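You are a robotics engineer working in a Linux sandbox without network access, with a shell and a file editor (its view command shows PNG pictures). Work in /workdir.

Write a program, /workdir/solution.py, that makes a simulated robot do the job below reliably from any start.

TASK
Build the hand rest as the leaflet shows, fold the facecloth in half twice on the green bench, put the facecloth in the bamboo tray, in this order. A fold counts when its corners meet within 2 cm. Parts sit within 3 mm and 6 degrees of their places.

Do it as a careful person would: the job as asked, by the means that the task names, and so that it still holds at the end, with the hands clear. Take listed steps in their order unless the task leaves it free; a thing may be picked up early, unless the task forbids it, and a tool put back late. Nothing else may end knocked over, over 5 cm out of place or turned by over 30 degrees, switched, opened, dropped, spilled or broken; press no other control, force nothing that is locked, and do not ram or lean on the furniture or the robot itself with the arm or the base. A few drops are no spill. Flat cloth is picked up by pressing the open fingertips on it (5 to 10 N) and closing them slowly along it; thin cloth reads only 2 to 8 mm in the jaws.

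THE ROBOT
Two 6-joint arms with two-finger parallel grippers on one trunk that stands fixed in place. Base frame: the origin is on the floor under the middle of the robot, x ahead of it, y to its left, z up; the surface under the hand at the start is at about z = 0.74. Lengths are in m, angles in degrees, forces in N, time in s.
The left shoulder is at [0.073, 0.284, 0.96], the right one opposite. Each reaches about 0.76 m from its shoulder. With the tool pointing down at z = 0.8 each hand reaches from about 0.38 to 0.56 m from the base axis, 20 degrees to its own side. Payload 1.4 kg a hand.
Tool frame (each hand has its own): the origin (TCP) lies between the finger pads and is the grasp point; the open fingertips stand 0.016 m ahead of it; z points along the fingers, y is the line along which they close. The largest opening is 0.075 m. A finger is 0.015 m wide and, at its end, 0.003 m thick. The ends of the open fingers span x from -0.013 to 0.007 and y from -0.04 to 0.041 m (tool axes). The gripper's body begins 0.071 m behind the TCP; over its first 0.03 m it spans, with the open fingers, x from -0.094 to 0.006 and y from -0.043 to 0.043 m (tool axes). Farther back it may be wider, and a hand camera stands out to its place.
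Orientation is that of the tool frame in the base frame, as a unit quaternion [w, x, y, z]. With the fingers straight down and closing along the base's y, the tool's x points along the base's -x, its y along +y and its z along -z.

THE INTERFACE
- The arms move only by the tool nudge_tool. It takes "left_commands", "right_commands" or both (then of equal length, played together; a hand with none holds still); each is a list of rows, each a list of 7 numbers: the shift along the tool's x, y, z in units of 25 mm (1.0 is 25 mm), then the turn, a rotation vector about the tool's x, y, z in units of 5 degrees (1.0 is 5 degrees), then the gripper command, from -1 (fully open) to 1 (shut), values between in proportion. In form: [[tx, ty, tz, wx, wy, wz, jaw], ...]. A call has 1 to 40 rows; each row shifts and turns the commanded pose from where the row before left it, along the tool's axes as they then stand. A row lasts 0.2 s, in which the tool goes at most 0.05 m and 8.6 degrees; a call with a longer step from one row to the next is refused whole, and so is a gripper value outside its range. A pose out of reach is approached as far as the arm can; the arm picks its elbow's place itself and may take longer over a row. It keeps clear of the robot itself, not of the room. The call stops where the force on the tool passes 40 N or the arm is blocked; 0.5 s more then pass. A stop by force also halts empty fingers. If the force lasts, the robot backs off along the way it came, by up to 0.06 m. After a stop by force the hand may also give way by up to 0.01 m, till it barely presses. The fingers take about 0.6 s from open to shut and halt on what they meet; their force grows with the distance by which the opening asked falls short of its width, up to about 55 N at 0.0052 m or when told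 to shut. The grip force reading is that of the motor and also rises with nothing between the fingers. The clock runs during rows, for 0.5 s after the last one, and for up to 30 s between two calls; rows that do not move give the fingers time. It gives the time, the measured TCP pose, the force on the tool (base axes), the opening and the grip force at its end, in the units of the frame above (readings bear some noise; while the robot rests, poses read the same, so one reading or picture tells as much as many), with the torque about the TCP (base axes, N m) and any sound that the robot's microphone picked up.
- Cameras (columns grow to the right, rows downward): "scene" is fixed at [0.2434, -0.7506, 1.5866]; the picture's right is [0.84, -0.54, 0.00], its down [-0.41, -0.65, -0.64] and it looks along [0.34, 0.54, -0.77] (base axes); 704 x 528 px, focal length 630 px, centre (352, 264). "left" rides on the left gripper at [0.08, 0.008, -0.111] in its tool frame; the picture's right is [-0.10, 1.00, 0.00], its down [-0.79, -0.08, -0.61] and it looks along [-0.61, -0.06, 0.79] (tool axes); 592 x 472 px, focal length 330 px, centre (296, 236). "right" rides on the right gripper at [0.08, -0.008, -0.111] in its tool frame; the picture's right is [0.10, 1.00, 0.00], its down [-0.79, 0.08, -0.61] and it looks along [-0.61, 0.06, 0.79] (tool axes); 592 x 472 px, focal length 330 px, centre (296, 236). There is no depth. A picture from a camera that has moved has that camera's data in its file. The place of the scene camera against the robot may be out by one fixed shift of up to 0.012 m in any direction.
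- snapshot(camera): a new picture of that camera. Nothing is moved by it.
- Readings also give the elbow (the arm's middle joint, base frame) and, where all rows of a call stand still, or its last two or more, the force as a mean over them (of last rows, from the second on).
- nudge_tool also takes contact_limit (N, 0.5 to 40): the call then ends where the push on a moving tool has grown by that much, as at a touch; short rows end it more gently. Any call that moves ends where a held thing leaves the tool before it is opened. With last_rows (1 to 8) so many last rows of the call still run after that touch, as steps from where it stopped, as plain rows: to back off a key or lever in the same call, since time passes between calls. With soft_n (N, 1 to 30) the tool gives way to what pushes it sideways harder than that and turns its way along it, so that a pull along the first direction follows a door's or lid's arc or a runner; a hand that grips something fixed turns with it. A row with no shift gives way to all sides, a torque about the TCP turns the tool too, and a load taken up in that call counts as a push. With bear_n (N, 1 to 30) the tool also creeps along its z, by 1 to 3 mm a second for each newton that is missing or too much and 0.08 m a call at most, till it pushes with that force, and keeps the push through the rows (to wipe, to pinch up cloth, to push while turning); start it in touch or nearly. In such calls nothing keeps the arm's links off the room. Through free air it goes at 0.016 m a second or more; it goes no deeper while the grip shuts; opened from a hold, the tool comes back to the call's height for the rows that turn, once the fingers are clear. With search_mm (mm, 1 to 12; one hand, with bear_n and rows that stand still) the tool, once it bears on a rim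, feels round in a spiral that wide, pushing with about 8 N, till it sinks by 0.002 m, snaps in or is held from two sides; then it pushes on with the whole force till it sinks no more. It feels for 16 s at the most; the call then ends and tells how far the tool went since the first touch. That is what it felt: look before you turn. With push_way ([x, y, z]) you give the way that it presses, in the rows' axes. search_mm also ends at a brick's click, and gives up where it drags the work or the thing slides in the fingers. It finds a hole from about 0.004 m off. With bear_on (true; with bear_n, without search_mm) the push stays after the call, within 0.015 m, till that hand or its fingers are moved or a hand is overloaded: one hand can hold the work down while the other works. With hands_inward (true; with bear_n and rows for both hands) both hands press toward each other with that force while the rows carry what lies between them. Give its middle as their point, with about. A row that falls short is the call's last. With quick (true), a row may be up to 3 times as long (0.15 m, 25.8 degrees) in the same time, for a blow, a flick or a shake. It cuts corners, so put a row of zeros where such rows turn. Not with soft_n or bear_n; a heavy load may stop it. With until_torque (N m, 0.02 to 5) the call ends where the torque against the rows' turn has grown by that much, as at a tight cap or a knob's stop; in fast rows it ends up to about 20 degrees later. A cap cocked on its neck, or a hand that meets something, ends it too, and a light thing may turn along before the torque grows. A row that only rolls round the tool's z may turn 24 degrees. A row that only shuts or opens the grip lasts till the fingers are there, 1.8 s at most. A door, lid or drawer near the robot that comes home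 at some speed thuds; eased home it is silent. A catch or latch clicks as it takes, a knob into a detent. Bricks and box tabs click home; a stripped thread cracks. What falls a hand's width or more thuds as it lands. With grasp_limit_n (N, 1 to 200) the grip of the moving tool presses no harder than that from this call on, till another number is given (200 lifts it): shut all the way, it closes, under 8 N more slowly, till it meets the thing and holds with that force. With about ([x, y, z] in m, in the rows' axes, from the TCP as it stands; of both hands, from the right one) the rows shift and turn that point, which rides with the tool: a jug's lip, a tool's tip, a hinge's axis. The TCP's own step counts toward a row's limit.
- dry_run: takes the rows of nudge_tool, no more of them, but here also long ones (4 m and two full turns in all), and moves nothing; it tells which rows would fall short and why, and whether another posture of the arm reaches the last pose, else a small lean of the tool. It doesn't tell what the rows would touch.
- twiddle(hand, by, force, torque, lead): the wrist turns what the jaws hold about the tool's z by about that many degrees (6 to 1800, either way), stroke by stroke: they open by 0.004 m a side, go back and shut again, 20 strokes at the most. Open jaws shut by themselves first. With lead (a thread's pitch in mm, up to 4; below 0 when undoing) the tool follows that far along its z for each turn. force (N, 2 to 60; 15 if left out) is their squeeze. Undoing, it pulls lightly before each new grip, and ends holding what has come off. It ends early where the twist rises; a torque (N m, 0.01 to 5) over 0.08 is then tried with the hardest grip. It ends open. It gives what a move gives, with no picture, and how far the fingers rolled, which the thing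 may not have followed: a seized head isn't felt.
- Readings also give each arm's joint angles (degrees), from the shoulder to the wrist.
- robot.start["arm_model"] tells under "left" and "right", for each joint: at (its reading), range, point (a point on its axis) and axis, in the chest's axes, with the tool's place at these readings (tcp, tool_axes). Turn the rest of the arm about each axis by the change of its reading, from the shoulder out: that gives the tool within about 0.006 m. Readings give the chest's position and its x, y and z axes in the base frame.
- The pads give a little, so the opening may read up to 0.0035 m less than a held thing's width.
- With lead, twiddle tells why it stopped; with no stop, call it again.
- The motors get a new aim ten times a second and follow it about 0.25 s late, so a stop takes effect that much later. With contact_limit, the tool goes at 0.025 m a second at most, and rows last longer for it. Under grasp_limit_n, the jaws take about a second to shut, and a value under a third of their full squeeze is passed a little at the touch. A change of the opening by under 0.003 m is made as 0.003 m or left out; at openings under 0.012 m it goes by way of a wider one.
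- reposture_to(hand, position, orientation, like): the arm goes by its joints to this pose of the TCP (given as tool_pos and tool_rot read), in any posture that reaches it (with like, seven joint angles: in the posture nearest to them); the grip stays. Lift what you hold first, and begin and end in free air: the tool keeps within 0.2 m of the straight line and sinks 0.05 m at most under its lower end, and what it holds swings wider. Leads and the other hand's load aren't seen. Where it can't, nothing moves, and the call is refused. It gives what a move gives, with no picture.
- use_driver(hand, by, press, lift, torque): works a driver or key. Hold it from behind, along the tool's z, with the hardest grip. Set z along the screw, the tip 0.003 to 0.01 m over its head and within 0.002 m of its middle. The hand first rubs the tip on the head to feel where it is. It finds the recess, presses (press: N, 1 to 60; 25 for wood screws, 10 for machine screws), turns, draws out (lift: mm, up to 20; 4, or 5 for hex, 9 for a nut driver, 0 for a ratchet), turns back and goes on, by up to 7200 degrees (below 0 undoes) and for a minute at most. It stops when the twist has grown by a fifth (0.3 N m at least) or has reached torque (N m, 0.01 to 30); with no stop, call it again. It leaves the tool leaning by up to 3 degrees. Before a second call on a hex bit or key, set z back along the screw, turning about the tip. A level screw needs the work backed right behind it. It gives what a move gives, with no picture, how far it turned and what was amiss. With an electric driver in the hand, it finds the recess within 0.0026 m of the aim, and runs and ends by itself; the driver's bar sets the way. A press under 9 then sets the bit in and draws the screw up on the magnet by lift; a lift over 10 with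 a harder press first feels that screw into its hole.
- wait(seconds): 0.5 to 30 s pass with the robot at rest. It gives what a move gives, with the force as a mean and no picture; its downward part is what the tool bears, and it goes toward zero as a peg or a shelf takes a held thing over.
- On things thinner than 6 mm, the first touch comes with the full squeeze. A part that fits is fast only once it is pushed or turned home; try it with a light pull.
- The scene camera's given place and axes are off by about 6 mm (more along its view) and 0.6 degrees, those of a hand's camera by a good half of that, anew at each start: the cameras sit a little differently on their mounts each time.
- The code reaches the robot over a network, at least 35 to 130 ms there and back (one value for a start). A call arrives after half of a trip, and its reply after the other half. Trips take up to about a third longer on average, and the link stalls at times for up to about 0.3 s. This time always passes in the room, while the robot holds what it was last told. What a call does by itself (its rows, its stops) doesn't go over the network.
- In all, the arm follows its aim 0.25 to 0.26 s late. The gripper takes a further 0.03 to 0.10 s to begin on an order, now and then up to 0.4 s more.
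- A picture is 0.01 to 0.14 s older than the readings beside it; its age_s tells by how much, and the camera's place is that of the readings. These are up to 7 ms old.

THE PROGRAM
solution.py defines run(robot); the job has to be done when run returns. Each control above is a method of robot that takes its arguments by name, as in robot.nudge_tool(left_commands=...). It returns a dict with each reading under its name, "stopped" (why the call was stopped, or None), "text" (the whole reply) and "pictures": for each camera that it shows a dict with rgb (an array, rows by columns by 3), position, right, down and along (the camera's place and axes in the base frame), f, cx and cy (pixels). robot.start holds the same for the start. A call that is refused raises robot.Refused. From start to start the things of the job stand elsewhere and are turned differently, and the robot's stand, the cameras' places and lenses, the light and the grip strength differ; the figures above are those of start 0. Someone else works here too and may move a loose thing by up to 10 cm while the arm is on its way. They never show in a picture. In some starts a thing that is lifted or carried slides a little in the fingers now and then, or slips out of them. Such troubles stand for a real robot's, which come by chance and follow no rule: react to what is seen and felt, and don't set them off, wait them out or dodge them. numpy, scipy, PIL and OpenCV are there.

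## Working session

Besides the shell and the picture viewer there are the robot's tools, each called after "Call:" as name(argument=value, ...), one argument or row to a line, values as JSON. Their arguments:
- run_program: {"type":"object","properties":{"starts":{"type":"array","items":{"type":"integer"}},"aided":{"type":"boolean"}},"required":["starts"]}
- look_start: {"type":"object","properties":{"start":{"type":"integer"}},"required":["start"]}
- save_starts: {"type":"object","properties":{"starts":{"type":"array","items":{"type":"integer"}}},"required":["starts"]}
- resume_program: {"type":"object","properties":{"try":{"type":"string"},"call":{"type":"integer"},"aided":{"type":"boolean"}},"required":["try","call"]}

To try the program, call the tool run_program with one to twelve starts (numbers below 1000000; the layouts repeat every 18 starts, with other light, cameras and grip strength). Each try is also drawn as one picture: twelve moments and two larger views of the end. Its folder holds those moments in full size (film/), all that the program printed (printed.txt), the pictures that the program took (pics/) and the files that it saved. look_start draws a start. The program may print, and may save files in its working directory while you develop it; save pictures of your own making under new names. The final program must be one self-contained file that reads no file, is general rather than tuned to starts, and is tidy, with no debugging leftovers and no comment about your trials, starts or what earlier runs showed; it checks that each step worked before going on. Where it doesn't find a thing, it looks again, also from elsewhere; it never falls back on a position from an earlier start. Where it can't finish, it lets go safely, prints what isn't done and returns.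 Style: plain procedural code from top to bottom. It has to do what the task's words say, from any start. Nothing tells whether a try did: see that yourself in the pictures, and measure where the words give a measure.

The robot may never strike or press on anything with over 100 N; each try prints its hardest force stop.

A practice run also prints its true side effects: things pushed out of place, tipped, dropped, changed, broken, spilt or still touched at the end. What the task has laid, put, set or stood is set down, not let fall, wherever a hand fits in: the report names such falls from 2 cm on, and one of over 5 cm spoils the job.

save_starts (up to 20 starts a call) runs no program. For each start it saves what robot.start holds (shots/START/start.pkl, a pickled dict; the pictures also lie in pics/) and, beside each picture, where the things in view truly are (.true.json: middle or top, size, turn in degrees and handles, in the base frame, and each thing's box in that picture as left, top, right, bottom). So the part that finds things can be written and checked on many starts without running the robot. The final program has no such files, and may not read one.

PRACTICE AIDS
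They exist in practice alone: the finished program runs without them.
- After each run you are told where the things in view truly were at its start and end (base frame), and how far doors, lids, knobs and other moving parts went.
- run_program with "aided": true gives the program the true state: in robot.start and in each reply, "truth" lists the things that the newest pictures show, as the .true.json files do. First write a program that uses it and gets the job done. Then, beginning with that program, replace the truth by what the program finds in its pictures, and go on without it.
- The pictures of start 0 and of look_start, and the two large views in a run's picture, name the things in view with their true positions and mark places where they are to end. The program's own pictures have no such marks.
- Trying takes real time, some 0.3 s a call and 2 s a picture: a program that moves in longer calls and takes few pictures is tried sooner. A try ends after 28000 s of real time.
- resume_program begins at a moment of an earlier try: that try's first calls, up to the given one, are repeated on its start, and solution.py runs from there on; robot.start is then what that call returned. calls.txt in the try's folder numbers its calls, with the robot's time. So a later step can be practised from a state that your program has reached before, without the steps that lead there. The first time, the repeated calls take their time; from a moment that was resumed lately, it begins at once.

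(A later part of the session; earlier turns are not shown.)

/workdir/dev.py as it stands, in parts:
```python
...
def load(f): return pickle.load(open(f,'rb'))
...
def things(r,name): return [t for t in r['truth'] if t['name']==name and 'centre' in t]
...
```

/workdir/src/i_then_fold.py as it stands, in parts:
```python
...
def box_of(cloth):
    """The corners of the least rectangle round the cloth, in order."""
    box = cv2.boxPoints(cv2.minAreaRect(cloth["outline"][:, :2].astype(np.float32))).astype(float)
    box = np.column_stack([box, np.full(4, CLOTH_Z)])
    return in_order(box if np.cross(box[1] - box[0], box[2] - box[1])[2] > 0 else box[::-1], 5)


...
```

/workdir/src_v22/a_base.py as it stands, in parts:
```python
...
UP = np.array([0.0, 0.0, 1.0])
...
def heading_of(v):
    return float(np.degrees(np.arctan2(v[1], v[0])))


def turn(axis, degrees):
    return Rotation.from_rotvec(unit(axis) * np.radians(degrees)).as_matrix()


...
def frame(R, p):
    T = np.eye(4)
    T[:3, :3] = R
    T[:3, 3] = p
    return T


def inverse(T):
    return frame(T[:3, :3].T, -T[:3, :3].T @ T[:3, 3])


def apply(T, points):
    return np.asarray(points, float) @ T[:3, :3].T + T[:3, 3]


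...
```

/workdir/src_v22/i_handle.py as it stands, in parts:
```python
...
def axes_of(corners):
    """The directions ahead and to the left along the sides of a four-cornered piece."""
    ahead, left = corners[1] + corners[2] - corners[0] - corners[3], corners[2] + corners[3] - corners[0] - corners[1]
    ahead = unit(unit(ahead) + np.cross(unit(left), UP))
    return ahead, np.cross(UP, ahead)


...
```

```bash
cd /workdir; cat src/a_base.py
```

```text
import cv2
import numpy as np
from scipy import ndimage
from scipy.optimize import least_squares
from scipy.spatial.transform import Rotation
from scipy.stats import theilslopes

UP = np.array([0.0, 0.0, 1.0])
HANDS = ("left", "right")
MAX_OPENING = 0.075
TIP = 0.016
S = {}


class Unfinished(Exception):
    """A step that could not be brought about."""


# ---------------------------------------------------------------- geometry

def unit(v):
    v = np.asarray(v, float)
    return v / max(np.linalg.norm(v), 1e-12)


def wrap(angle, period=360.0):
    return (angle + period / 2) % period - period / 2


def way(heading):
    return np.array([np.cos(np.radians(heading)), np.sin(np.radians(heading)), 0.0])


def heading_of(v):
    return float(np.degrees(np.arctan2(v[1], v[0])))


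def turn(axis, degrees):
    return Rotation.from_rotvec(unit(axis) * np.radians(degrees)).as_matrix()


def ramp(value, zero, one):
    return np.clip((value - zero) / (one - zero), 0, 1)


def rotvec(R):
    return Rotation.from_matrix(R).as_rotvec()


def frame(R, p):
    T = np.eye(4)
    T[:3, :3] = R
    T[:3, 3] = p
    return T


def inverse(T):
    return frame(T[:3, :3].T, -T[:3, :3].T @ T[:3, 3])


def apply(T, points):
    return np.asarray(points, float) @ T[:3, :3].T + T[:3, 3]


def shifted(T, v):
    return frame(T[:3, :3], T[:3, 3] + v)


def nudge(x):
    """The pose for a shift and a rotation vector."""
    return frame(Rotation.from_rotvec(x[3:]).as_matrix(), x[:3])


def offset(A, B):
    """The shift and rotation vector, in A's axes, that lead to B."""
    D = inverse(A) @ B
    return np.concatenate([D[:3, 3], rotvec(D[:3, :3])])


def spread(*sizes):
    """Covariance of a pose from its three shifts (m) and three turns (degrees)."""
    return np.diag((np.concatenate([sizes[:3], np.radians(sizes[3:])]) + 1e-7) ** 2)


def blend(A, B, s):
    R = A[:3, :3] @ Rotation.from_rotvec(s * rotvec(A[:3, :3].T @ B[:3, :3])).as_matrix()
    return frame(R, (1 - s) * A[:3, 3] + s * B[:3, 3])


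def down_pose(p, heading, pitch=0.0, roll=0.0):
    """Fingers down, camera looking along heading; pitch swings the tips that way, roll to its left."""
    ahead, left = way(heading), way(heading + 90)
    R = np.column_stack([-ahead, left, -UP])
    return frame(turn(ahead, roll) @ turn(left, -pitch) @ R, p)


# ---------------------------------------------------------------- arm model

def read_arm_model(start):
    chest = frame(np.array(start["chest axes"]).T, start["chest position"])
    S["arm"] = {}
    for hand in HANDS:
        model = start["arm_model"][hand]
        P, A, at = apply(chest, model["point"]), np.array(model["axis"]), model["at"]
        wrist = P[5] + A[5] * np.dot(P[6] - P[5], A[5])
        upper, fore = P[3] - P[1], P[4] - P[3]
        bend = np.degrees(np.arccos(np.dot(unit(upper), unit(fore))))
        S["arm"][hand] = dict(
            base=np.array([P[0][0], P[0][1], P[1][2]]), offset=np.linalg.norm((P[1] - P[0])[:2]),
            links=[np.linalg.norm(v) for v in (upper, fore, wrist - P[4])],
            wrist=np.array(model["tool_axes"]) @ (wrist - apply(chest, model["tcp"])),
            kink=at[3] - bend, range=np.array(model["range"])[[0, 1, 3, 4, 5, 6]], sign=A[0][2])


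def joints(hand, T):
    """Joint angles for a tool pose and the length by which the arm could still stretch."""
    arm = S["arm"][hand]
    l1, l2, l3 = arm["links"]
    z = T[:3, 2]
    w = apply(T, arm["wrist"]) - arm["base"]
    azimuth = heading_of(w)
    out, side = way(azimuth), way(azimuth + 90)
    slope = np.arctan2(z @ out, z[2]) % (2 * np.pi)
    r = w @ out - arm["offset"] - l3 * np.sin(slope)
    h = w[2] - l3 * np.cos(slope)
    d = np.hypot(r, h)
    bend = np.arccos(np.clip((d * d - l1 * l1 - l2 * l2) / (2 * l1 * l2), -1, 1))
    q2 = np.degrees(np.arctan2(r, h) - np.arctan2(l2 * np.sin(bend), l1 + l2 * np.cos(bend)))
    q3 = np.degrees(bend) + arm["kink"]
    q5 = 90 - np.degrees(np.arcsin(np.clip(z @ side, -1, 1))) * arm["sign"]
    y0 = unit(side - z * (z @ side))
    q6 = np.degrees(np.arctan2(np.cross(y0, T[:3, 1]) @ z, y0 @ T[:3, 1])) * arm["sign"]
    return np.array([azimuth * arm["sign"], q2, q3, np.degrees(slope) - q2 - q3, q5, q6]), l1 + l2 - d


def tool_at(hand, q):
    """The tool pose for these joint angles."""
    arm = S["arm"][hand]
    out, side = way(q[0] * arm["sign"]), way(q[0] * arm["sign"] + 90)
    slopes = np.radians([q[1], q[1] + q[2] - arm["kink"], q[1] + q[2] + q[3]])
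    links = np.outer(np.sin(slopes), out) + np.outer(np.cos(slopes), UP)
    swing = np.radians(90 - q[4]) * arm["sign"]
    z = np.cos(swing) * links[2] + np.sin(swing) * side
    y = turn(z, q[5] * arm["sign"]) @ unit(side - z * (z @ side))
    R = np.column_stack([np.cross(y, z), y, z])
    return frame(R, arm["base"] + arm["offset"] * out + arm["links"] @ links - R @ arm["wrist"])


def joint_axes(hand, T):
    """A point on each joint's axis and its direction, with the tool at T."""
    arm = S["arm"][hand]
    l1, l2, l3 = arm["links"]
    q = joints(hand, T)[0]
    out, side = way(q[0] * arm["sign"]), way(q[0] * arm["sign"] + 90)
    link = lambda angle: np.sin(np.radians(angle)) * out + np.cos(np.radians(angle)) * UP
    shoulder, wrist = arm["base"] + arm["offset"] * out, apply(T, arm["wrist"])
    last = link(q[1] + q[2] + q[3])
    points = [arm["base"], shoulder, shoulder + l1 * link(q[1]), wrist - l3 * last, wrist, wrist]
    return np.array(points), np.array([UP, side, side, side, np.cross(side, last), T[:3, 2]])


def bent(hand, T, angles):
    """The tool's pose once the joints have turned on by these angles (radians)."""
    points, axes = joint_axes(hand, T)
    for point, R in zip(points[::-1], Rotation.from_rotvec(axes * angles[:, None]).as_matrix()[::-1]):
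        T = frame(R, point - R @ point) @ T
    return T


# ---------------------------------------------------------------- moving

def take(reply):
    S["now"] = reply
    return reply


def pose(hand):
    w, x, y, z = S["now"][hand + "_tool_rot"]
    return frame(Rotation.from_quat([x, y, z, w]).as_matrix(), S["now"][hand + "_tool_pos"])


def opening(hand):
    return S["now"][hand + "_opening"]


def jaw_value(width):
    return float(np.clip(1 - 2 * width / MAX_OPENING, -1, 1))


def row(A, B, width):
    D = inverse(A) @ B
    return [*map(float, D[:3, 3] / 0.025), *map(float, np.degrees(rotvec(D[:3, :3])) / 5), jaw_value(width)]


def play(paths, widths=None, **options):
    """Run each hand through its list of commanded poses, one a row."""
    rows = {}
    for hand, path in paths.items():
        asked = np.broadcast_to((widths or {}).get(hand, S["jaw"][hand]), len(path))
        rows[hand] = [row(A, B, w) for A, B, w in zip([S["aim"][hand]] + list(path), path, asked)]
        S["jaw"][hand] = float(asked[-1])
    count = len(next(iter(rows.values())))
    for i in range(0, count, 40):
        reply = take(S["robot"].nudge_tool(**{h + "_commands": r[i:i + 40] for h, r in rows.items()}, **options))
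        reply["short"] = "out of reach" in reply["text"]
        if reply["stopped"] or reply["short"]:
            log_cut(reply)  #dev
            break
    for hand, path in paths.items():
        S["aim"][hand] = pose(hand) if reply["stopped"] or reply["short"] or options.get("bear_n") else path[-1]
    return reply


def route(legs, speed, spin=30.0):
    """For each hand, poses along straight legs through its goals, in step with each other and eased at both ends."""
    knots = {hand: [S["aim"][hand]] + list(goals) for hand, goals in legs.items()}
    times = np.max([[max(np.linalg.norm(B[:3, 3] - A[:3, 3]) / speed, np.degrees(np.linalg.norm(offset(A, B)[3:])) / spin, 1e-6)
                     for A, B in zip(poses, poses[1:])] for poses in knots.values()], axis=0)
    ends = np.concatenate([[0], np.cumsum(times)])
    n = int(np.ceil(ends[-1] / 0.2)) + 2
    steps = np.minimum(np.minimum(np.arange(n) + 1, n - np.arange(n)), 2.0) ** 1.3
    stages = np.interp(np.cumsum(steps) / steps.sum() * ends[-1], ends, np.arange(len(ends)) - 1e-9)
    return {hand: [blend(poses[int(s)], poses[int(s) + 1], s % 1) for s in stages] for hand, poses in knots.items()}


def sweep(hand, A, B):
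    """Poses from A to B with the joints turning evenly."""
    a, b = joints(hand, A)[0], joints(hand, B)[0]
    return [tool_at(hand, a + s * (b - a)) for s in np.linspace(0, 1, int(np.abs(b - a).max() / 8) + 3)[1:-1]] + [B]


def move(hand, *goals, speed=0.18, width=None, **options):
    return play(route({hand: goals}, speed), None if width is None else {hand: width}, **options)


def set_jaws(hand, width, rows=1, **options):
    widths = np.linspace(S["jaw"][hand], width, rows + 1)[1:]
    return play({hand: [S["aim"][hand]] * rows}, {hand: widths}, **options)


def begin(robot):
    S.clear()
    S["robot"] = robot
    take(robot.start)
    read_arm_model(robot.start)
    S["aim"] = {hand: pose(hand) for hand in HANDS}
    S["jaw"] = {hand: MAX_OPENING for hand in HANDS}
```

```bash
cd /workdir; cat exp/k58.py; python3 exp/k58.py 037; for s in 72 75 78 74 79 80; do echo == $s; grep -n "cut short" runs/037_start$s/log.txt | head -5; done
```

```text
# state after fold 1 and after fold 2, in the strip's axes
import re,glob,sys,numpy as np
for d in sorted(sum([glob.glob(f'/workdir/runs/{r}_start*') for r in sys.argv[1].split(',')],[])):
    try: L=open(d+'/log.txt').read().splitlines()
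    except: continue
    T=[(l.split()[l.split().index('TRUTH')+1],float(re.search(r'open ([\d.]+)',l).group(1)),np.array(eval(re.search(r'\[\[.*?\]\]',l).group(0)),float)) for l in L if 'TRUTH' in l and 'open None' not in l]
    F=[t for t in T if t[0] in('folded','stowed')]
    for k in range(len(F)-1):
        a,b=F[k],F[k+1]
        if 0.44<a[1]<0.62 and b[1]<0.4 and b[0]=='folded':
            C=a[2]; o=np.argsort(-C[:,0]); o=np.r_[o[:2][np.argsort(C[o[:2],2])],o[2:][np.argsort(C[o[2:],2])]]
            if (o[0]-o[2])%2==0: o[[0,1]]=o[[1,0]]
            u=(C[o[0]]-C[o[2]])[:2]; u/=np.linalg.norm(u); R=np.array([u,[-u[1],u[0]]])
            f=lambda E,i,j:'%3d,%3d'%tuple(R@(E[o[i]]-E[o[j]])[:2])
            E=b[2]
            sd=lambda E:max(np.linalg.norm((E-np.roll(E,1,0))[:,:2],axis=1)); al=lambda E:np.linalg.norm(E[:,None,:2]-E[:,:2],axis=2).max()
            st=[t for t in F[k+2:] if t[0]=='stowed'][-1:]
            print(d.split('/')[-1].replace('_start',' ').ljust(8),'fold1 F',f(C,1,0),'N',f(C,3,2),'| fold2 d',f(E,1,0),'inner-Ftop',f(E,3,1),'outer-Flow',f(E,2,0),'inner-outer',f(E,3,2),'sides %d all %d'%(sd(E),al(E)),*['| stowed %d %d'%(sd(t[2]),al(t[2])) for t in st])
037 72   fold1 F  15,  5 N  19, -6 | fold2 d  14,  8 inner-Ftop  16,-12 outer-Flow  20, -6 inner-outer  10,  2 sides 21 all 31
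037 74   fold1 F   2,-38 N  12, -2 | fold2 d  -5,-36 inner-Ftop  11, 48 outer-Flow -41,  8 inner-outer  47,  3 sides 49 all 57
037 75   fold1 F  17,  6 N  17, -7 | fold2 d  17,  7 inner-Ftop   4, -9 outer-Flow  16,  4 inner-outer   5, -6 sides 18 all 21
037 77   fold1 F  12,  4 N  20, -9 | fold2 d  11,  5 inner-Ftop   1, 10 outer-Flow  -3, 15 inner-outer  16,  1 sides 16 all 20
037 78   fold1 F   9,  1 N  11,-16 | fold2 d   6,  2 inner-Ftop  32, -7 outer-Flow  -8,  5 inner-outer  47,-10 sides 48 all 48
037 79   fold1 F  23, 27 N  30,-21 | fold2 d  24, 27 inner-Ftop   7,-30 outer-Flow  29, 16 inner-outer   3,-19 sides 36 all 36
037 80   fold1 F   8, -1 N  14,-17 | fold2 d   7,  0 inner-Ftop  25,  3 outer-Flow  11, 10 inner-outer  22, -5 sides 26 all 34
037 81   fold1 F   9,  2 N  11,-12 | fold2 d   5,  3 inner-Ftop   4,-17 outer-Flow -10, -2 inner-outer  20,-11 sides 23 all 23
037 82   fold1 F  18,  9 N  20, -9 | fold2 d  11, 10 inner-Ftop  33, -4 outer-Flow  26,  8 inner-outer  18, -1 sides 34 all 45
037 84   fold1 F  18,  3 N  17,-13 | fold2 d  16,  6 inner-Ftop  -1, -8 outer-Flow   4,  2 inner-outer  11, -4 sides 17 all 17
037 85   fold1 F   4,  1 N   7, -3 | fold2 d   4,  1 inner-Ftop   1, -4 outer-Flow -15,  0 inner-outer  20, -2 sides 21 all 21
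037 86   fold1 F   7,-28 N  15,-17 | fold2 d  14,-25 inner-Ftop   2,-15 outer-Flow   0,-30 inner-outer  17,-10 sides 30 all 44
== 72
110:[ 368.4]   cut short: stopped in row 2 (right hand): the force on the tool passed its limit at 40 N (the reading
== 75
114:[ 348.6]   cut short: stopped in row 2 (right hand): the force on the tool passed its limit at 40 N (the reading
== 78
95:[ 338.1]   cut short: stopped in row 2 (left hand): the force on the tool passed its limit at 40 N (the readings
== 74
108:[ 322.7]   cut short: ['the arm is stretched; short by 0.003 m and 0.0 degrees']
== 79
192:[ 598.2]   cut short: ['the arm would meet the other arm; short by 0.005 m and 2.0 degrees']
== 80
62:[ 184.4]   cut short: ["the arm can't take that pose from this posture; short by 0.02 m and 1.0 degrees"]
```

```bash
cd /workdir; cat exp/k60.py; python3 exp/k60.py 037; grep -v TRUTH runs/037_start75/log.txt | cut -c1-170 | tail -42
```

```text
exec(open('/workdir/dev.py').read())
import re
for d in sorted(sum([glob.glob(f'/workdir/runs/{r}_start*') for r in sys.argv[1].split(',')],[])):
    fs=sorted(glob.glob(d+'/snap_*scene*')); R=[load(f) for f in fs]
    T=[(r['tag'],things(r,'facecloth')[0],r) for r in R if r['truth'] and things(r,'facecloth')]
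    ks=[k for k,t in enumerate(T) if t[0]=='folded']
    for a,b in zip(ks,ks[1:]):
        if not(0.44<T[a][1]['lies_open']<0.62 and T[b][1]['lies_open']<0.4): continue
        C=np.array(T[a][1]['own_corners'])*1000; o=np.argsort(-C[:,0]); o=np.r_[o[:2][np.argsort(C[o[:2],2])],o[2:][np.argsort(C[o[2:],2])]]
        if (o[0]-o[2])%2==0: o[[0,1]]=o[[1,0]]
        M=turn(UP,heading_of(C[o[0]]-C[o[2]])); out=[]
        for tag,c,r in T[a+1:b+1]:
            if tag not in('pinched','over','opened','folded'): continue
            E=np.array(c['own_corners'])[o]*1000; S.update(r['S']); S['now']=r['now']; tip=tips(here('right'))*1000
            if tag in('pinched','over'): out.append(tag[:3]+' out%4d%4d%4d in%4d%4d%4d'%(*((E[2]-tip)@M),*((E[3]-tip)@M))+(' F%4d%4d z%3d'%(*((E[0]-tip)@M)[:2],tip[2]-744) if tag=='over' else '')); tip0=tip
            elif tag=='folded': out.append('end out%4d%4d in%4d%4d F%4d%4d'%(*((E[2]-tip0)@M)[:2],*((E[3]-tip0)@M)[:2],*((E[0]-tip0)@M)[:2]))
        print(d.split('/')[-1].replace('_start',' ').ljust(6),'N%3d%4d'%tuple(((C[o[3]]-C[o[2]])@M)[:2]),'|'.join(out))
037 72 N 19  -6 pin out  13 -25   0 in   9 -33   8|ove out   9 -27  -1 in  20 -37   6 F   9 -38 z 18|end out  30 -45 in  40 -42 F   9 -38
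037 74 N 12  -2 pin out  -8 -26  -3 in  -9 -18  13|end out 150 -53 in 197 -49 F 192 -61
037 75 N 17  -7 pin out  -4 -24   6 in  -1 -39   5|ove out  -5 -16   7 in   2 -28   3 F  -2 -27 z 20|end out  13 -24 in  18 -30 F  -2 -28
037 77 N 20  -9 pin out  -6 -24   1 in  -9 -27   2|ove out  -8 -15  -1 in -12 -21  -2 F  17 -37 z 21|end out  13 -23 in  29 -22 F  16 -38
037 78 N 11 -16 pin out   5 -14  -1 in   2 -36  20|ove out  -7 -24  -2 in   1 -41  14 F  13 -31 z 17|end out   3 -28 in  50 -38 F  11 -33
037 79 N 30 -21 pin out   3 -29   0 in   6 -52  17|ove out  -2 -24   0 in   9 -48  10 F -10 -53 z 16|end out  14 -35 in  18 -55 F -14 -52
037 80 N 14 -17 pin out   3 -29   1 in   0 -44  22|ove out   0 -27   0 in   0 -47  16 F   6 -43 z 22|end out  25 -40 in  48 -45 F  14 -50
037 81 N 11 -12 pin out   5 -39   0 in   8 -46  13|ove out   3 -33   0 in  13 -41  10 F  31 -21 z 18|end out  27 -21 in  47 -33 F  37 -19
037 82 N 20  -9 pin out  -1 -21   6 in   0 -28  13|ove out  -4 -17   2 in  -4 -26   8 F   0 -36 z 18|end out  24 -28 in  43 -30 F  -1 -36
037 84 N 17 -13 pin out -14 -26   6 in -16 -39  17|ove out -16 -19   7 in -15 -34  15 F  -4 -33 z 19|end out   0 -31 in  11 -35 F  -3 -33
037 85 N  7  -3 pin out  18 -20   1 in  15 -24   6|ove out   9 -20   8 in  10 -25  15 F  38 -33 z 20|end out  24 -32 in  45 -34 F  39 -32
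037 86 N 15 -17 pin out   8 -19   1 in   5 -40  12|ove out   6 -18   0 in  12 -39   4 F  19   5 z 18|end out  20 -24 in  37 -35 F  20   5
[ 243.9] pair 2 5 yaw -16
[ 248.8]   seize left 7 [2.5 2.5]
[ 254.9]   touched left [ 0.6  1.4 -4.7] 5.1
[ 259.0]   shut left [ 3.8 -1.7 -2.2] [-3.0, 1.2, 9.6] 0.0077
[ 266.0]   seize right 5 [ 7.5 10. ]
[ 272.3]   touched right [0.5 1.2 0.7] 2.6
[ 276.6]   shut right [ 6.8 -7.6  2.1] [-1.2, 0.6, 4.2] 0.0024
[ 278.2]   room 3 6
[ 278.2]   room 3 7
[ 278.2]   room 3 8
[ 278.2]   room 3 10
[ 290.9]   marks [([1.5, -8.4], 0.0024), ([10.9, 2.5], 0.0022)]
[ 293.4]   marks [([-2.5, -2.5], 0.0022)]
[ 295.2]   marks [([0.0, -2.5], 0.0022)]
[ 298.6]   miss [([5.5, 1.5, 2.5], 0.0024), ([-2.8, -1.6, 2.4], 0.0022)]
[ 311.7]   survey left (0.0454, 0, array([0.4639, 0.0555]))
[ 311.7] BOX [149.9 319.6] 0.95
[ 325.0]   seize right 31 [ 6.6 19.1]
[ 330.1]   touched right [1.  1.6 2.2] 6.9
[ 334.3]   shut right [19.8  8.2  2.1] [-2.8, 0.3, 4.2] 0.0022
[ 341.2]   seize right 31 [ 9.1 24.1]
[ 346.0]   touched right [-0.5 -1.   2.6] 5.6
[ 348.6]   cut short: stopped in row 2 (right hand): the force on the tool passed its limit at 40 N (the reading
[ 349.7]   shut right [0.6 3.1 4.1] [0.2, 0.4, 2.3] 0.0033
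[ 357.1]   seize left 37 [  9.9 -15.6]
[ 361.9]   touched left [ 2.8 -7.7  5.4] 7.8
[ 364.8]   shut left [19.3 -4.9  1.3] [-4.6, 4.4, 8.0] 0.0029
[ 366.2]   drag 0.075 0.266 [-0.7 72.9  0. ] [36, 29] inset [31.5] (np.float64(0.029563212218526546), np.float64(-2.2457433849704014))
[ 366.2]   room 9 17
[ 366.2]   room 9 18
[ 366.2]   room 9 15
[ 366.2]   room 9 13
[ 366.2]   room 9 12
[ 366.2]   room 9 11
[ 371.5]   crease z 68 far 89/0 rear 95/-2 D 177 None 0.0029 0.0031
[ 371.5]   room 9 14
[ 373.6]   crease z 66 far 54/1 rear 114/-5 D 157 side 47/-2 0.0029 0.0031
[ 373.6]   room 9 18
[ 375.7]   room 6 7
[ 380.2]   miss [([-0.6, -0.5, -0.9], 0.0031), ([1.0, -0.1, 2.2], 0.0029)]
[ 393.9]   survey left (0.0247, 0, array([0.5023, 0.0425]))
[ 393.9] BOX [160.5 162.7] 0.94
```

```bash
cd /workdir; cat exp/c1.py; python3 exp/c1.py 037 75 343 351 right; python3 exp/c1.py 037 72 362 371 right; python3 exp/c1.py 037 78 332 340 left; cat dev.py | head -40
```

```text
# calls between two times: c1.py run start t0 t1 hand
exec(open('/workdir/dev.py').read())
d=f'/workdir/runs/{sys.argv[1]}_start{sys.argv[2]}'; t0,t1=map(float,sys.argv[3:5]); h=sys.argv[5]
for c in calls(d):
    r=c['reply']
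    if t0<=r['t']<=t1:
        S['now']=r; T=pose(h); n=len(c['kw'].get(h+'_commands') or [])
        A=c['aim'][h]
        for row_ in c['kw'].get(h+'_commands') or []: A=A@nudge(np.array(row_[:6])*([0.025]*3+[np.radians(5)]*3))
        print('%.1f'%r['t'],n,'tip',mm(tips(T)).round(),'aim-pose',mm(tips(A)-tips(T)).round(),'F',r[h+'_contact_force'],'op',r[h+'_opening'],'q',np.round(r[h+'_joint angles']).astype(int).tolist(),(str(r['stopped'])[:70] if r['stopped'] else ''), 'SHORT' if 'out of reach' in r['text'] else '')
343.1 6 tip [322.  29. 784.] aim-pose [-1. -2. -2.] F [0.6, -0.6, 1.8] op 0.046 q [52, 24, 0, 126, -5, 82, -46]  
344.6 4 tip [321.  27. 766.] aim-pose [-0. -1. -2.] F [-1.0, -1.2, 0.2] op 0.046 q [52, 28, 0, 127, -8, 82, -46]  
346.0 4 tip [321.  27. 756.] aim-pose [-0. -1. -7.] F [-2.2, -3.6, 5.6] op 0.046 q [52, 29, 0, 127, -10, 82, -46]  
347.7 5 tip [320.  27. 755.] aim-pose [-11. -15. -20.] F [-1.0, -1.9, 9.8] op 0.046 q [52, 29, 0, 127, -10, 81, -46]  
348.6 7 tip [320.  29. 756.] aim-pose [  9. -16. -24.] F [-1.0, 0.7, -0.3] op 0.033 q [52, 29, 0, 127, -10, 81, -46] stopped in row 2 (right hand): the force on the tool passed its limit  
349.7 1 tip [322.  31. 757.] aim-pose [-2. -2. -1.] F [0.2, 0.4, 2.3] op 0.0033 q [52, 29, 0, 127, -11, 81, -46]  
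362.2 26 tip [318.   4. 823.] aim-pose [-3.  1. -3.] F [-1.4, -1.6, 0.6] op 0.075 q [49, 16, 0, 125, 7, 79, -39]  
364.5 7 tip [295.  20. 776.] aim-pose [-2. -2. -4.] F [0.4, 0.9, 0.8] op 0.046 q [53, 23, 0, 130, -5, 81, -37]  
365.9 4 tip [295.  19. 761.] aim-pose [-1. -2. -3.] F [-0.7, -0.1, 1.4] op 0.046 q [53, 26, 0, 130, -8, 81, -36]  
367.4 4 tip [295.  19. 754.] aim-pose [-1. -3. -9.] F [-1.2, -3.4, 8.9] op 0.046 q [53, 27, 0, 131, -10, 81, -36]  
368.4 7 tip [294.  19. 753.] aim-pose [ 20.  -2. -11.] F [1.3, -0.1, 1.5] op 0.033 q [53, 27, 0, 131, -10, 80, -36] stopped in row 2 (right hand): the force on the tool passed its limit  
369.4 1 tip [299.  25. 757.] aim-pose [-5. -6. -4.] F [0.3, 0.5, -0.1] op 0.0026 q [53, 27, 0, 131, -12, 80, -36]  
370.8 4 tip [300.  24. 757.] aim-pose [-2. -3.  1.] F [0.4, -0.3, 0.0] op 0.0026 q [53, 27, 0, 129, -9, 81, -36]  
333.0 7 tip [302. 169. 782.] aim-pose [-2. -0. -4.] F [-0.6, -0.6, -0.1] op 0.0461 q [16, 2, 0, 159, -10, 59, -65]  
334.5 4 tip [301. 169. 767.] aim-pose [-2.  1. -3.] F [0.3, 0.3, 0.6] op 0.0461 q [16, 7, 0, 160, -16, 60, -64]  
335.9 4 tip [302. 168. 759.] aim-pose [-3.  2. -9.] F [-4.4, 6.0, 17.0] op 0.0461 q [16, 10, 0, 161, -20, 59, -64]  
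337.2 3 tip [302. 168. 760.] aim-pose [-2.  1. -6.] F [-1.4, 0.3, 5.6] op 0.0461 q [16, 10, 0, 161, -20, 59, -65]  
338.1 7 tip [302. 169. 759.] aim-pose [18.  2. -9.] F [0.5, 0.0, 0.3] op 0.0391 q [16, 10, 0, 161, -20, 58, -65] stopped in row 2 (left hand): the force on the tool passed its limit a 
339.4 1 tip [311. 165. 766.] aim-pose [-10.   4.  -6.] F [0.6, -0.2, 3.1] op 0.0036 q [16, 10, 0, 161, -22, 58, -65]  
import glob, pickle, json, sys, os
src=''.join(open(f).read() for f in sorted(glob.glob('/workdir/src/[a-y]_*.py')))
exec(compile(src,'lib','exec'))
np.set_printoptions(precision=4, suppress=True, linewidth=200)
def load(f): return pickle.load(open(f,'rb'))
def start(s): return load(f'/workdir/shots/{s}/start.pkl')
class _R: pass
_r=_R(); _r.start=start(0); begin(_r); start_filter(_r.start)
def sheet(ims, path, cols=3, scale=1.0, labels=None):
    h=max(i.shape[0] for i in ims); w=max(i.shape[1] for i in ims)
    rows=(len(ims)+cols-1)//cols
    M=np.zeros((rows*h,cols*w,3),np.uint8)
    for k,i in enumerate(ims):
        if i.ndim==2: i=np.dstack([i]*3)
        M[(k//cols)*h:(k//cols)*h+i.shape[0],(k%cols)*w:(k%cols)*w+i.shape[1]]=i
        if labels: cv2.putText(M,str(labels[k]),((k%cols)*w+4,(k//cols)*h+int(14/scale)),cv2.FONT_HERSHEY_SIMPLEX,0.45/scale,(255,255,0),max(1,int(1/scale)))
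    if scale!=1: M=cv2.resize(M,None,fx=scale,fy=scale,interpolation=cv2.INTER_AREA if scale<1 else cv2.INTER_CUBIC)
    cv2.imwrite(path,M[...,::-1])
def tframe(t): return frame(turn(UP,t['yaw']), t['centre'])
def things(r,name): return [t for t in r['truth'] if t['name']==name and 'centre' in t]
def rview(r):
    S['now']=r['now']
    return view_of(r['pic']) if r['cam']=='scene' else hand_view(r['cam'],r['pic'])
def restart(s):
    st=start(s) if isinstance(s,int) else s
    _r.start=st; begin(_r); start_filter(st)
def draw(v, items, k=2, rows=None, mask=False):
    im=cv2.resize(v['rgb'],None,fx=k,fy=k,interpolation=cv2.INTER_CUBIC)
    if mask:
        cs,_=cv2.findContours(cv2.resize(v['free'],None,fx=k,fy=k,interpolation=cv2.INTER_NEAREST),cv2.RETR_LIST,cv2.CHAIN_APPROX_NONE); cv2.drawContours(im,cs,-1,(255,0,255),1)
    for it in items:
        X,u,a,b=seen_edges(v,it[0],it[1],it[2] if len(it)>2 else [])
        for q in u: cv2.circle(im,tuple(np.round(((q+0.5)*k-0.5)*16).astype(int)),int(16*max(1,k/2)),it[3] if len(it)>3 else (0,60,255),-1,cv2.LINE_AA,4)
    return im[:int(rows*k)] if rows else im
NAME={'brass leg':'leg','walnut bridge':'bridge','wrist cushion':'cushion'}
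def calls(d):
    out=[]
    with open(d+'/calls.pkl','rb') as f:
        try:
            while True: out.append(pickle.load(f))
```

```bash
cd /workdir; for s in 74 79 86; do echo == $s; grep -v "room\|TRUTH" runs/037_start$s/log.txt | cut -c1-150 | awk '/marks/{f=1} f' | head -34; done
```

```text
== 74
[ 315.0]   marks [(None, 0.0043), (None, 0.0019)]
[ 317.5]   marks [([18.4, -10.0], 0.0019)]
[ 319.6]   marks [([2.5, 0.0], 0.0019)]
[ 322.7]   cut short: ['the arm is stretched; short by 0.003 m and 0.0 degrees']
[ 322.7]   miss [([14.9, 2.8, 7.7], 0.0046), ([-13.3, -3.0, -1.0], 0.0019)]
[ 335.8]   survey left (0.0445, 18, array([0.4962, 0.1025]))
[ 343.4]   survey left (0.0447, 0, array([0.4958, 0.1026]))
[ 343.4] BOX [164.1 303.5] 0.9
[ 352.6]   seize right 26 [ 1.4 20.9]
[ 359.1]   touched right [ 0.8 -0.1  4. ] 7.5
[ 362.0]   shut right [26.7 13.1  9.5] [-1.8, -0.9, 5.9] 0.0035
[ 371.0]   seize left 37 [ 7.8 -0.6]
[ 375.5]   touched left [ 1.4 -1.8  1.6] 3.9
[ 380.0]   shut left [14.3 -1.4 -0.2] [-4.3, 2.7, 8.3] 0.0072
[ 381.9]   drag 0.09 0.211 [ 7.2 89.6  0. ] [36, 25] inset [31.7] (np.float64(0.02860710211603961), np.float64(-3.5895082836012575))
[ 386.9]   crease z 54 far 145/-2 rear 53/-3 D 197 None 0.0031 0.0034
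[ 413.9]   survey left (0.0273, 0, array([0.5083, 0.0862]))
[ 413.9] BOX [171.8 181. ] 0.88
== 79
[ 512.9]   marks [(None, 0.0032), ([-15.0, 40.0], 0.0038)]
[ 514.8]   marks [([0.0, 0.0], 0.0038)]
[ 516.5]   marks [([0.0, 0.0], 0.0038)]
[ 519.5]   miss [([2.2, -0.3, 1.7], 0.0032), ([-4.8, -0.7, -0.2], 0.0038)]
[ 532.5]   survey left (0.0451, 15, array([0.4453, 0.1219]))
[ 539.9]   survey left (0.0454, 0, array([0.4443, 0.1216]))
[ 539.9] BOX [155.1 320.6] 0.91
[ 548.6]   seize right 31 [-1.2 36.5]
[ 554.5]   touched right [0.  0.8 1.8] 4.9
[ 558.7]   shut right [17.2  5.8  1.1] [-2.8, 0.0, 4.6] 0.0041
[ 565.6]   seize right 31 [-3.7 39. ]
[ 570.3]   touched right [0.  0.3 2.1] 5.6
[ 574.6]   shut right [16.5  4.  -0.5] [-2.4, -1.3, 7.8] 0.0
[ 581.2]   seize right 31 [-16.2  39. ]
[ 586.0]   touched right [0.6 0.7 2. ] 4.5
[ 590.6]   shut right [16.2  3.2  0.8] [-2.7, -1.2, 7.4] 0.0038
[ 598.2]   cut short: ['the arm would meet the other arm; short by 0.005 m and 2.0 degrees']
[ 598.2]   seize left 32 [-8.8 -3.5]
[ 604.7]   touched left [ 16.5 -20.9   9.3] 21.3
[ 608.8]   shut left [  9.1 -15.   -3. ] [-8.0, 8.5, 17.5] 0.0064
[ 610.6]   drag 0.075 0.245 [ 8.8 73.6  0. ] [36, 27] inset [36.6] (np.float64(0.03323515799385244), np.float64(-3.822400785560002))
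[ 615.9]   crease z 73 far 84/1 rear 98/-4 D 177 side 26/1 0.0029 0.0032
[ 618.1]   crease z 67 far 50/1 rear 108/-6 D 150 side 40/0 0.0029 0.0032
[ 619.9]   crease z 36 far 34/1 rear 132/11 D 147 side 40/-3 0.0029 0.0032
[ 624.1]   miss [([-1.0, -0.9, 3.7], 0.0032), ([-0.9, 0.5, 0.4], 0.0029)]
[ 637.2]   survey left (0.0241, 0, array([0.471 , 0.1318]))
[ 637.2] BOX [156.4 170.1] 0.9
== 86
[ 241.8]   marks [([14.0, 21.6], 0.0035), ([28.4, -7.5], 0.0029)]
[ 244.3]   marks [([5.0, 5.0], 0.0029)]
[ 246.0]   marks [([0.0, 0.0], 0.0029)]
[ 249.2]   miss [([2.7, 0.1, 1.4], 0.0035), ([-2.4, -0.0, 2.9], 0.0029)]
[ 259.7]   survey left (0.0458, 0, array([0.5006, 0.0569]))
[ 259.7] BOX [157.7 312. ] 0.93
[ 269.2]   seize right 26 [ 2.9 24.8]
[ 275.3]   touched right [ 0.4 -0.1  1.4] 4.0
[ 279.6]   shut right [17.2  4.8  0.9] [-2.6, -1.1, 7.1] 0.0053
[ 287.3]   seize left 37 [  3.3 -15.3]
[ 293.4]   touched left [ 14.5 -16.1  10.5] 12.4
[ 297.4]   shut left [ 19.7 -14.2   2.1] [-6.2, 5.6, 10.1] 0.0024
[ 299.0]   drag 0.09 0.221 [-1.  79.9  0. ] [39, 22] inset [22.3] (np.float64(0.020572862729858737), np.float64(-1.9525057091704616))
[ 304.1]   crease z 73 far 109/6 rear 74/2 D 182 side 37/1 0.0024 0.0051
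[ 306.4]   crease z 66 far 68/2 rear 102/-5 D 166 side 24/1 0.0024 0.0053
[ 308.0]   crease z 63 far 48/4 rear 113/2 D 154 side 22/2 0.0024 0.0051
[ 309.8]   crease z 36 far 33/4 rear 128/6 D 146 side 3/-19 0.0024 0.0051
[ 314.1]   miss [([0.0, 0.3, 1.5], 0.0051), ([1.1, -0.1, 1.5], 0.0024)]
[ 327.6]   survey left (0.0258, 0, array([0.5417, 0.037 ]))
[ 327.6] BOX [168.6 173.1] 0.89
```

```bash
cd /workdir; cat > exp/m1.py <<'EOF'
# dataset of survey outlines after each fold, with the truth
exec(open('/workdir/dev.py').read())
import re
out=[]
for d in sorted(sum([glob.glob(f'/workdir/runs/{r}_start*') for r in sys.argv[1].split(',')],[])):
    fs=sorted(glob.glob(d+'/snap_*'))
    for k,f in enumerate(fs):
        if not f.endswith(('scene_folded.pkl','scene_stowed.pkl')): continue
        r=load(f)
        if not r['truth'] or not things(r,'facecloth'): continue
        t=things(r,'facecloth')[0]
        if t.get('lies_open') is None or t['lies_open']>0.65: continue
        flat=[x for x in fs[:k] if x.endswith('scene_state.pkl')]
        out.append(dict(run=d.split('/')[-1],tag=r['tag'],cloth=r['S']['cloth'],C=np.array(t['own_corners']),open=t['lies_open'],pic=fs[k-1],before=load(flat[-1])['S']['cloth'] if flat else None))
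pickle.dump(out,open('exp/m1.pkl','wb')); print(len(out))
EOF
ls runs | sed 's/_start.*//' | uniq -c | tail -14 | tr '\n' ' '; time python3 exp/m1.py 028,029,030,031,032,033,034,035,036,037; cat exp/k59.py
```

```text
      1 024       1 025      12 026       1 027       1 028       1 029       1 030      12 031      12 032       1 033      12 034      12 035      12 036      12 037 179
exec(open('/workdir/dev.py').read())
ims=[];labels=[]
for s in sys.argv[2].split(','):
    fs=sorted(glob.glob(f'/workdir/runs/{sys.argv[1]}_start{s}/snap_*'))
    for i,f in enumerate(fs):
        if 'scene_folded' in f:
            r,v=recall(fs[i-1]); cl=cloth_in(chart(v)); c=project(v,cl['middle'][None])[0]
            x,y=np.clip(c-[110,110],0,[592-220,472-220]).astype(int)
            ims.append(cv2.resize(v['rgb'][y:y+220,x:x+220],None,fx=1.6,fy=1.6,interpolation=cv2.INTER_CUBIC)); labels.append(s)
sheet(ims,'/workdir/pics/a.png',4,1,labels)
real	0m2.131s
user	0m0.925s
sys	0m0.607s
```

```bash
cd /workdir; cat > exp/m2.py <<'EOF'
exec(open('/workdir/dev.py').read())
D=load('exp/m1.pkl')
for e in D:
    if e['tag']!='folded' or not 0.44<e['open']<0.6 or e['run'][:3]<sys.argv[1]: continue
    C=e['C']*1000; o=np.argsort(-C[:,0]); o=np.r_[o[:2][np.argsort(C[o[:2],2])],o[2:][np.argsort(C[o[2:],2])]]
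    if (o[0]-o[2])%2==0: o[[0,1]]=o[[1,0]]
    u=(C[o[0]]-C[o[2]])[:2]; u/=np.linalg.norm(u); R=np.array([u,[-u[1],u[0]]])
    Fv=R@(C[o[1]]-C[o[0]])[:2]; Nv=R@(C[o[3]]-C[o[2]])[:2]
    c=e['cloth']; B=box_of(c); ahead,left=axes_of(B); F=frame(turn(UP,heading_of(ahead)),B[0])
    P=apply(inverse(F),c['outline'])*1000; L=P[:,0].max()
    def width(a,b):
        w=[np.ptp(P[np.abs(P[:,0]-x)<2,1]) for x in np.arange(a,b,4) if (np.abs(P[:,0]-x)<2).sum()>1]; return np.median(w)
    def length(a,b):
        w=[np.ptp(P[np.abs(P[:,1]-x)<2,0]) for x in np.arange(a,b,4) if (np.abs(P[:,1]-x)<2).sum()>1]; return np.median(w)
    W=P[:,1].max(); b=e['before']
    print(e['run'].replace('_start',' ').ljust(7),'F%4d%4d N%4d%4d'%(*Fv,*Nv),'| Wn %.1f Wm %.1f Wf %.1f Lr %.1f Ll %.1f'%(width(20,70),width(120,180),width(L-70,L-20),length(15,45),length(W-45,W-15)),'flat %.1f'%(1000*np.sqrt(b['area'])) if b else '', 'ar %.1f'%(c['area']*1e4))
EOF
python3 exp/m2.py 035
```

```text
035 36  F   0  -2 N   6   6 | Wn 148.0 Wm 147.8 Wf 150.5 Lr 300.8 Ll 300.8 flat 295.8 ar 454.9
035 37  F  -3  -5 N   3  15 | Wn 146.3 Wm 146.3 Wf 149.4 Lr 298.2 Ll 302.2 flat 296.2 ar 449.6
035 39  F  -4 -23 N   1 -12 | Wn 145.3 Wm 147.8 Wf 155.2 Lr 300.5 Ll 304.3 flat 284.4 ar 458.0
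035 40  F   0   0 N   7  10 | Wn 147.1 Wm 146.7 Wf 149.2 Lr 305.0 Ll 301.3 flat 294.7 ar 456.1
035 41  F  -1   0 N   6  19 | Wn 146.3 Wm 143.9 Wf 148.7 Lr 302.2 Ll 300.6 flat 294.4 ar 448.3
035 48  F   1 -21 N   8 -15 | Wn 143.3 Wm 146.1 Wf 153.5 Lr 297.4 Ll 302.3 flat 296.2 ar 449.9
035 50  F  -1   0 N   7   3 | Wn 146.7 Wm 147.1 Wf 151.7 Lr 301.1 Ll 303.7 flat 294.6 ar 454.7
035 50  F  -1  -1 N  -2   6 | Wn 143.2 Wm 145.6 Wf 151.8 Lr 295.0 Ll 299.8 flat 213.2 ar 447.1
035 51  F -12  -1 N  -1  17 | Wn 145.6 Wm 146.3 Wf 145.6 Lr 299.4 Ll 299.1 flat 294.6 ar 445.7
035 51  F -12   0 N  -1  13 | Wn 142.5 Wm 147.3 Wf 145.6 Lr 287.5 Ll 298.4 flat 211.1 ar 437.6
035 51  F -12   0 N -21  26 | Wn 144.9 Wm 147.3 Wf 144.9 Lr 292.9 Ll 296.8 flat 209.2 ar 437.0
035 51  F  15   5 N  23 -25 | Wn 141.9 Wm 149.2 Wf 146.7 Lr 286.5 Ll 297.8 flat 209.0 ar 438.2
035 51  F  16   4 N  42 -27 | Wn 144.3 Wm 149.2 Wf 146.7 Lr 277.1 Ll 298.9 flat 209.3 ar 436.7
035 51  F  18   5 N  51 -16 | Wn 125.5 Wm 148.6 Wf 146.1 Lr 297.9 Ll 299.4 flat 209.0 ar 438.1
035 51  F  19   5 N  35 -21 | Wn 145.6 Wm 148.6 Wf 146.2 Lr 294.2 Ll 299.6 flat 209.3 ar 443.3
035 51  F  19   5 N  37 -20 | Wn 142.7 Wm 148.1 Wf 146.1 Lr 288.3 Ll 298.6 flat 210.5 ar 440.8
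035 52  F  -9   0 N  -2   6 | Wn 147.5 Wm 147.5 Wf 150.0 Lr 302.5 Ll 302.5 flat 296.0 ar 456.2
035 52  F-104 227 N 188  10 | Wn 262.7 Wm 234.8 Wf 81.6 Lr 150.9 Ll 167.1 flat 213.6 ar 470.8
036 54  F  10  50 N  13   7 | Wn 132.9 Wm 128.1 Wf 130.4 Lr 313.4 Ll 306.0 flat 286.4 ar 406.4
036 56  F  10   1 N  13 -11 | Wn 147.7 Wm 145.3 Wf 147.7 Lr 307.9 Ll 300.4 flat 292.7 ar 455.5
036 57  F  12   3 N  12 -13 | Wn 148.3 Wm 148.5 Wf 148.5 Lr 311.6 Ll 304.2 flat 289.4 ar 464.7
036 58  F  12   2 N  12  -2 | Wn 147.8 Wm 145.3 Wf 148.0 Lr 310.8 Ll 305.8 flat 298.6 ar 461.0
036 59  F   6  -3 N  17 -26 | Wn 149.2 Wm 144.3 Wf 151.7 Lr 295.6 Ll 301.1 flat 294.9 ar 449.9
036 60  F   8   3 N  16  -4 | Wn 147.1 Wm 147.1 Wf 146.7 Lr 306.2 Ll 300.0 flat 295.5 ar 455.3
036 62  F  15  19 N  18 -16 | Wn 143.3 Wm 145.8 Wf 148.3 Lr 308.7 Ll 304.0 flat 294.7 ar 451.0
036 66  F   2  26 N   8  39 | Wn 130.0 Wm 127.5 Wf 127.5 Lr 305.0 Ll 303.8 flat 291.1 ar 401.8
036 68  F  13   7 N  20 -17 | Wn 149.1 Wm 146.7 Wf 138.3 Lr 315.8 Ll 307.5 flat 294.9 ar 451.6
036 70  F  10   2 N   9  -4 | Wn 150.1 Wm 145.2 Wf 147.6 Lr 305.3 Ll 300.3 flat 297.3 ar 456.1
037 72  F  15   5 N  19  -6 | Wn 147.7 Wm 142.6 Wf 147.6 Lr 312.7 Ll 302.7 flat 296.2 ar 455.9
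037 74  F   2 -38 N  12  -2 | Wn 145.2 Wm 140.1 Wf 162.7 Lr 301.5 Ll 287.7 flat 293.8 ar 446.5
037 75  F  17   6 N  17  -7 | Wn 147.6 Wm 140.2 Wf 145.2 Lr 315.2 Ll 305.3 flat 295.2 ar 453.5
037 77  F  12   4 N  20  -9 | Wn 148.0 Wm 145.3 Wf 148.0 Lr 316.0 Ll 303.4 flat 296.1 ar 459.8
037 78  F   9   1 N  11 -16 | Wn 143.5 Wm 145.8 Wf 148.5 Lr 306.6 Ll 306.7 flat 296.1 ar 458.1
037 79  F  23  27 N  30 -21 | Wn 147.6 Wm 145.1 Wf 150.1 Lr 314.0 Ll 305.2 flat 292.3 ar 454.0
037 80  F   8  -1 N  14 -17 | Wn 145.3 Wm 147.7 Wf 150.2 Lr 305.5 Ll 302.9 flat 294.3 ar 458.2
037 81  F   9   2 N  11 -12 | Wn 145.1 Wm 147.6 Wf 150.0 Lr 305.0 Ll 304.8 flat 294.2 ar 457.9
037 82  F  18   9 N  20  -9 | Wn 147.8 Wm 145.3 Wf 145.3 Lr 318.1 Ll 308.1 flat 295.2 ar 462.3
037 84  F  18   3 N  17 -13 | Wn 145.3 Wm 145.3 Wf 147.6 Lr 310.5 Ll 304.2 flat 295.9 ar 457.4
037 85  F   4   1 N   7  -3 | Wn 147.8 Wm 145.3 Wf 147.8 Lr 301.8 Ll 298.1 flat 296.3 ar 452.1
037 86  F   7 -28 N  15 -17 | Wn 147.7 Wm 145.2 Wf 152.6 Lr 306.5 Ll 302.8 flat 297.1 ar 457.9
```

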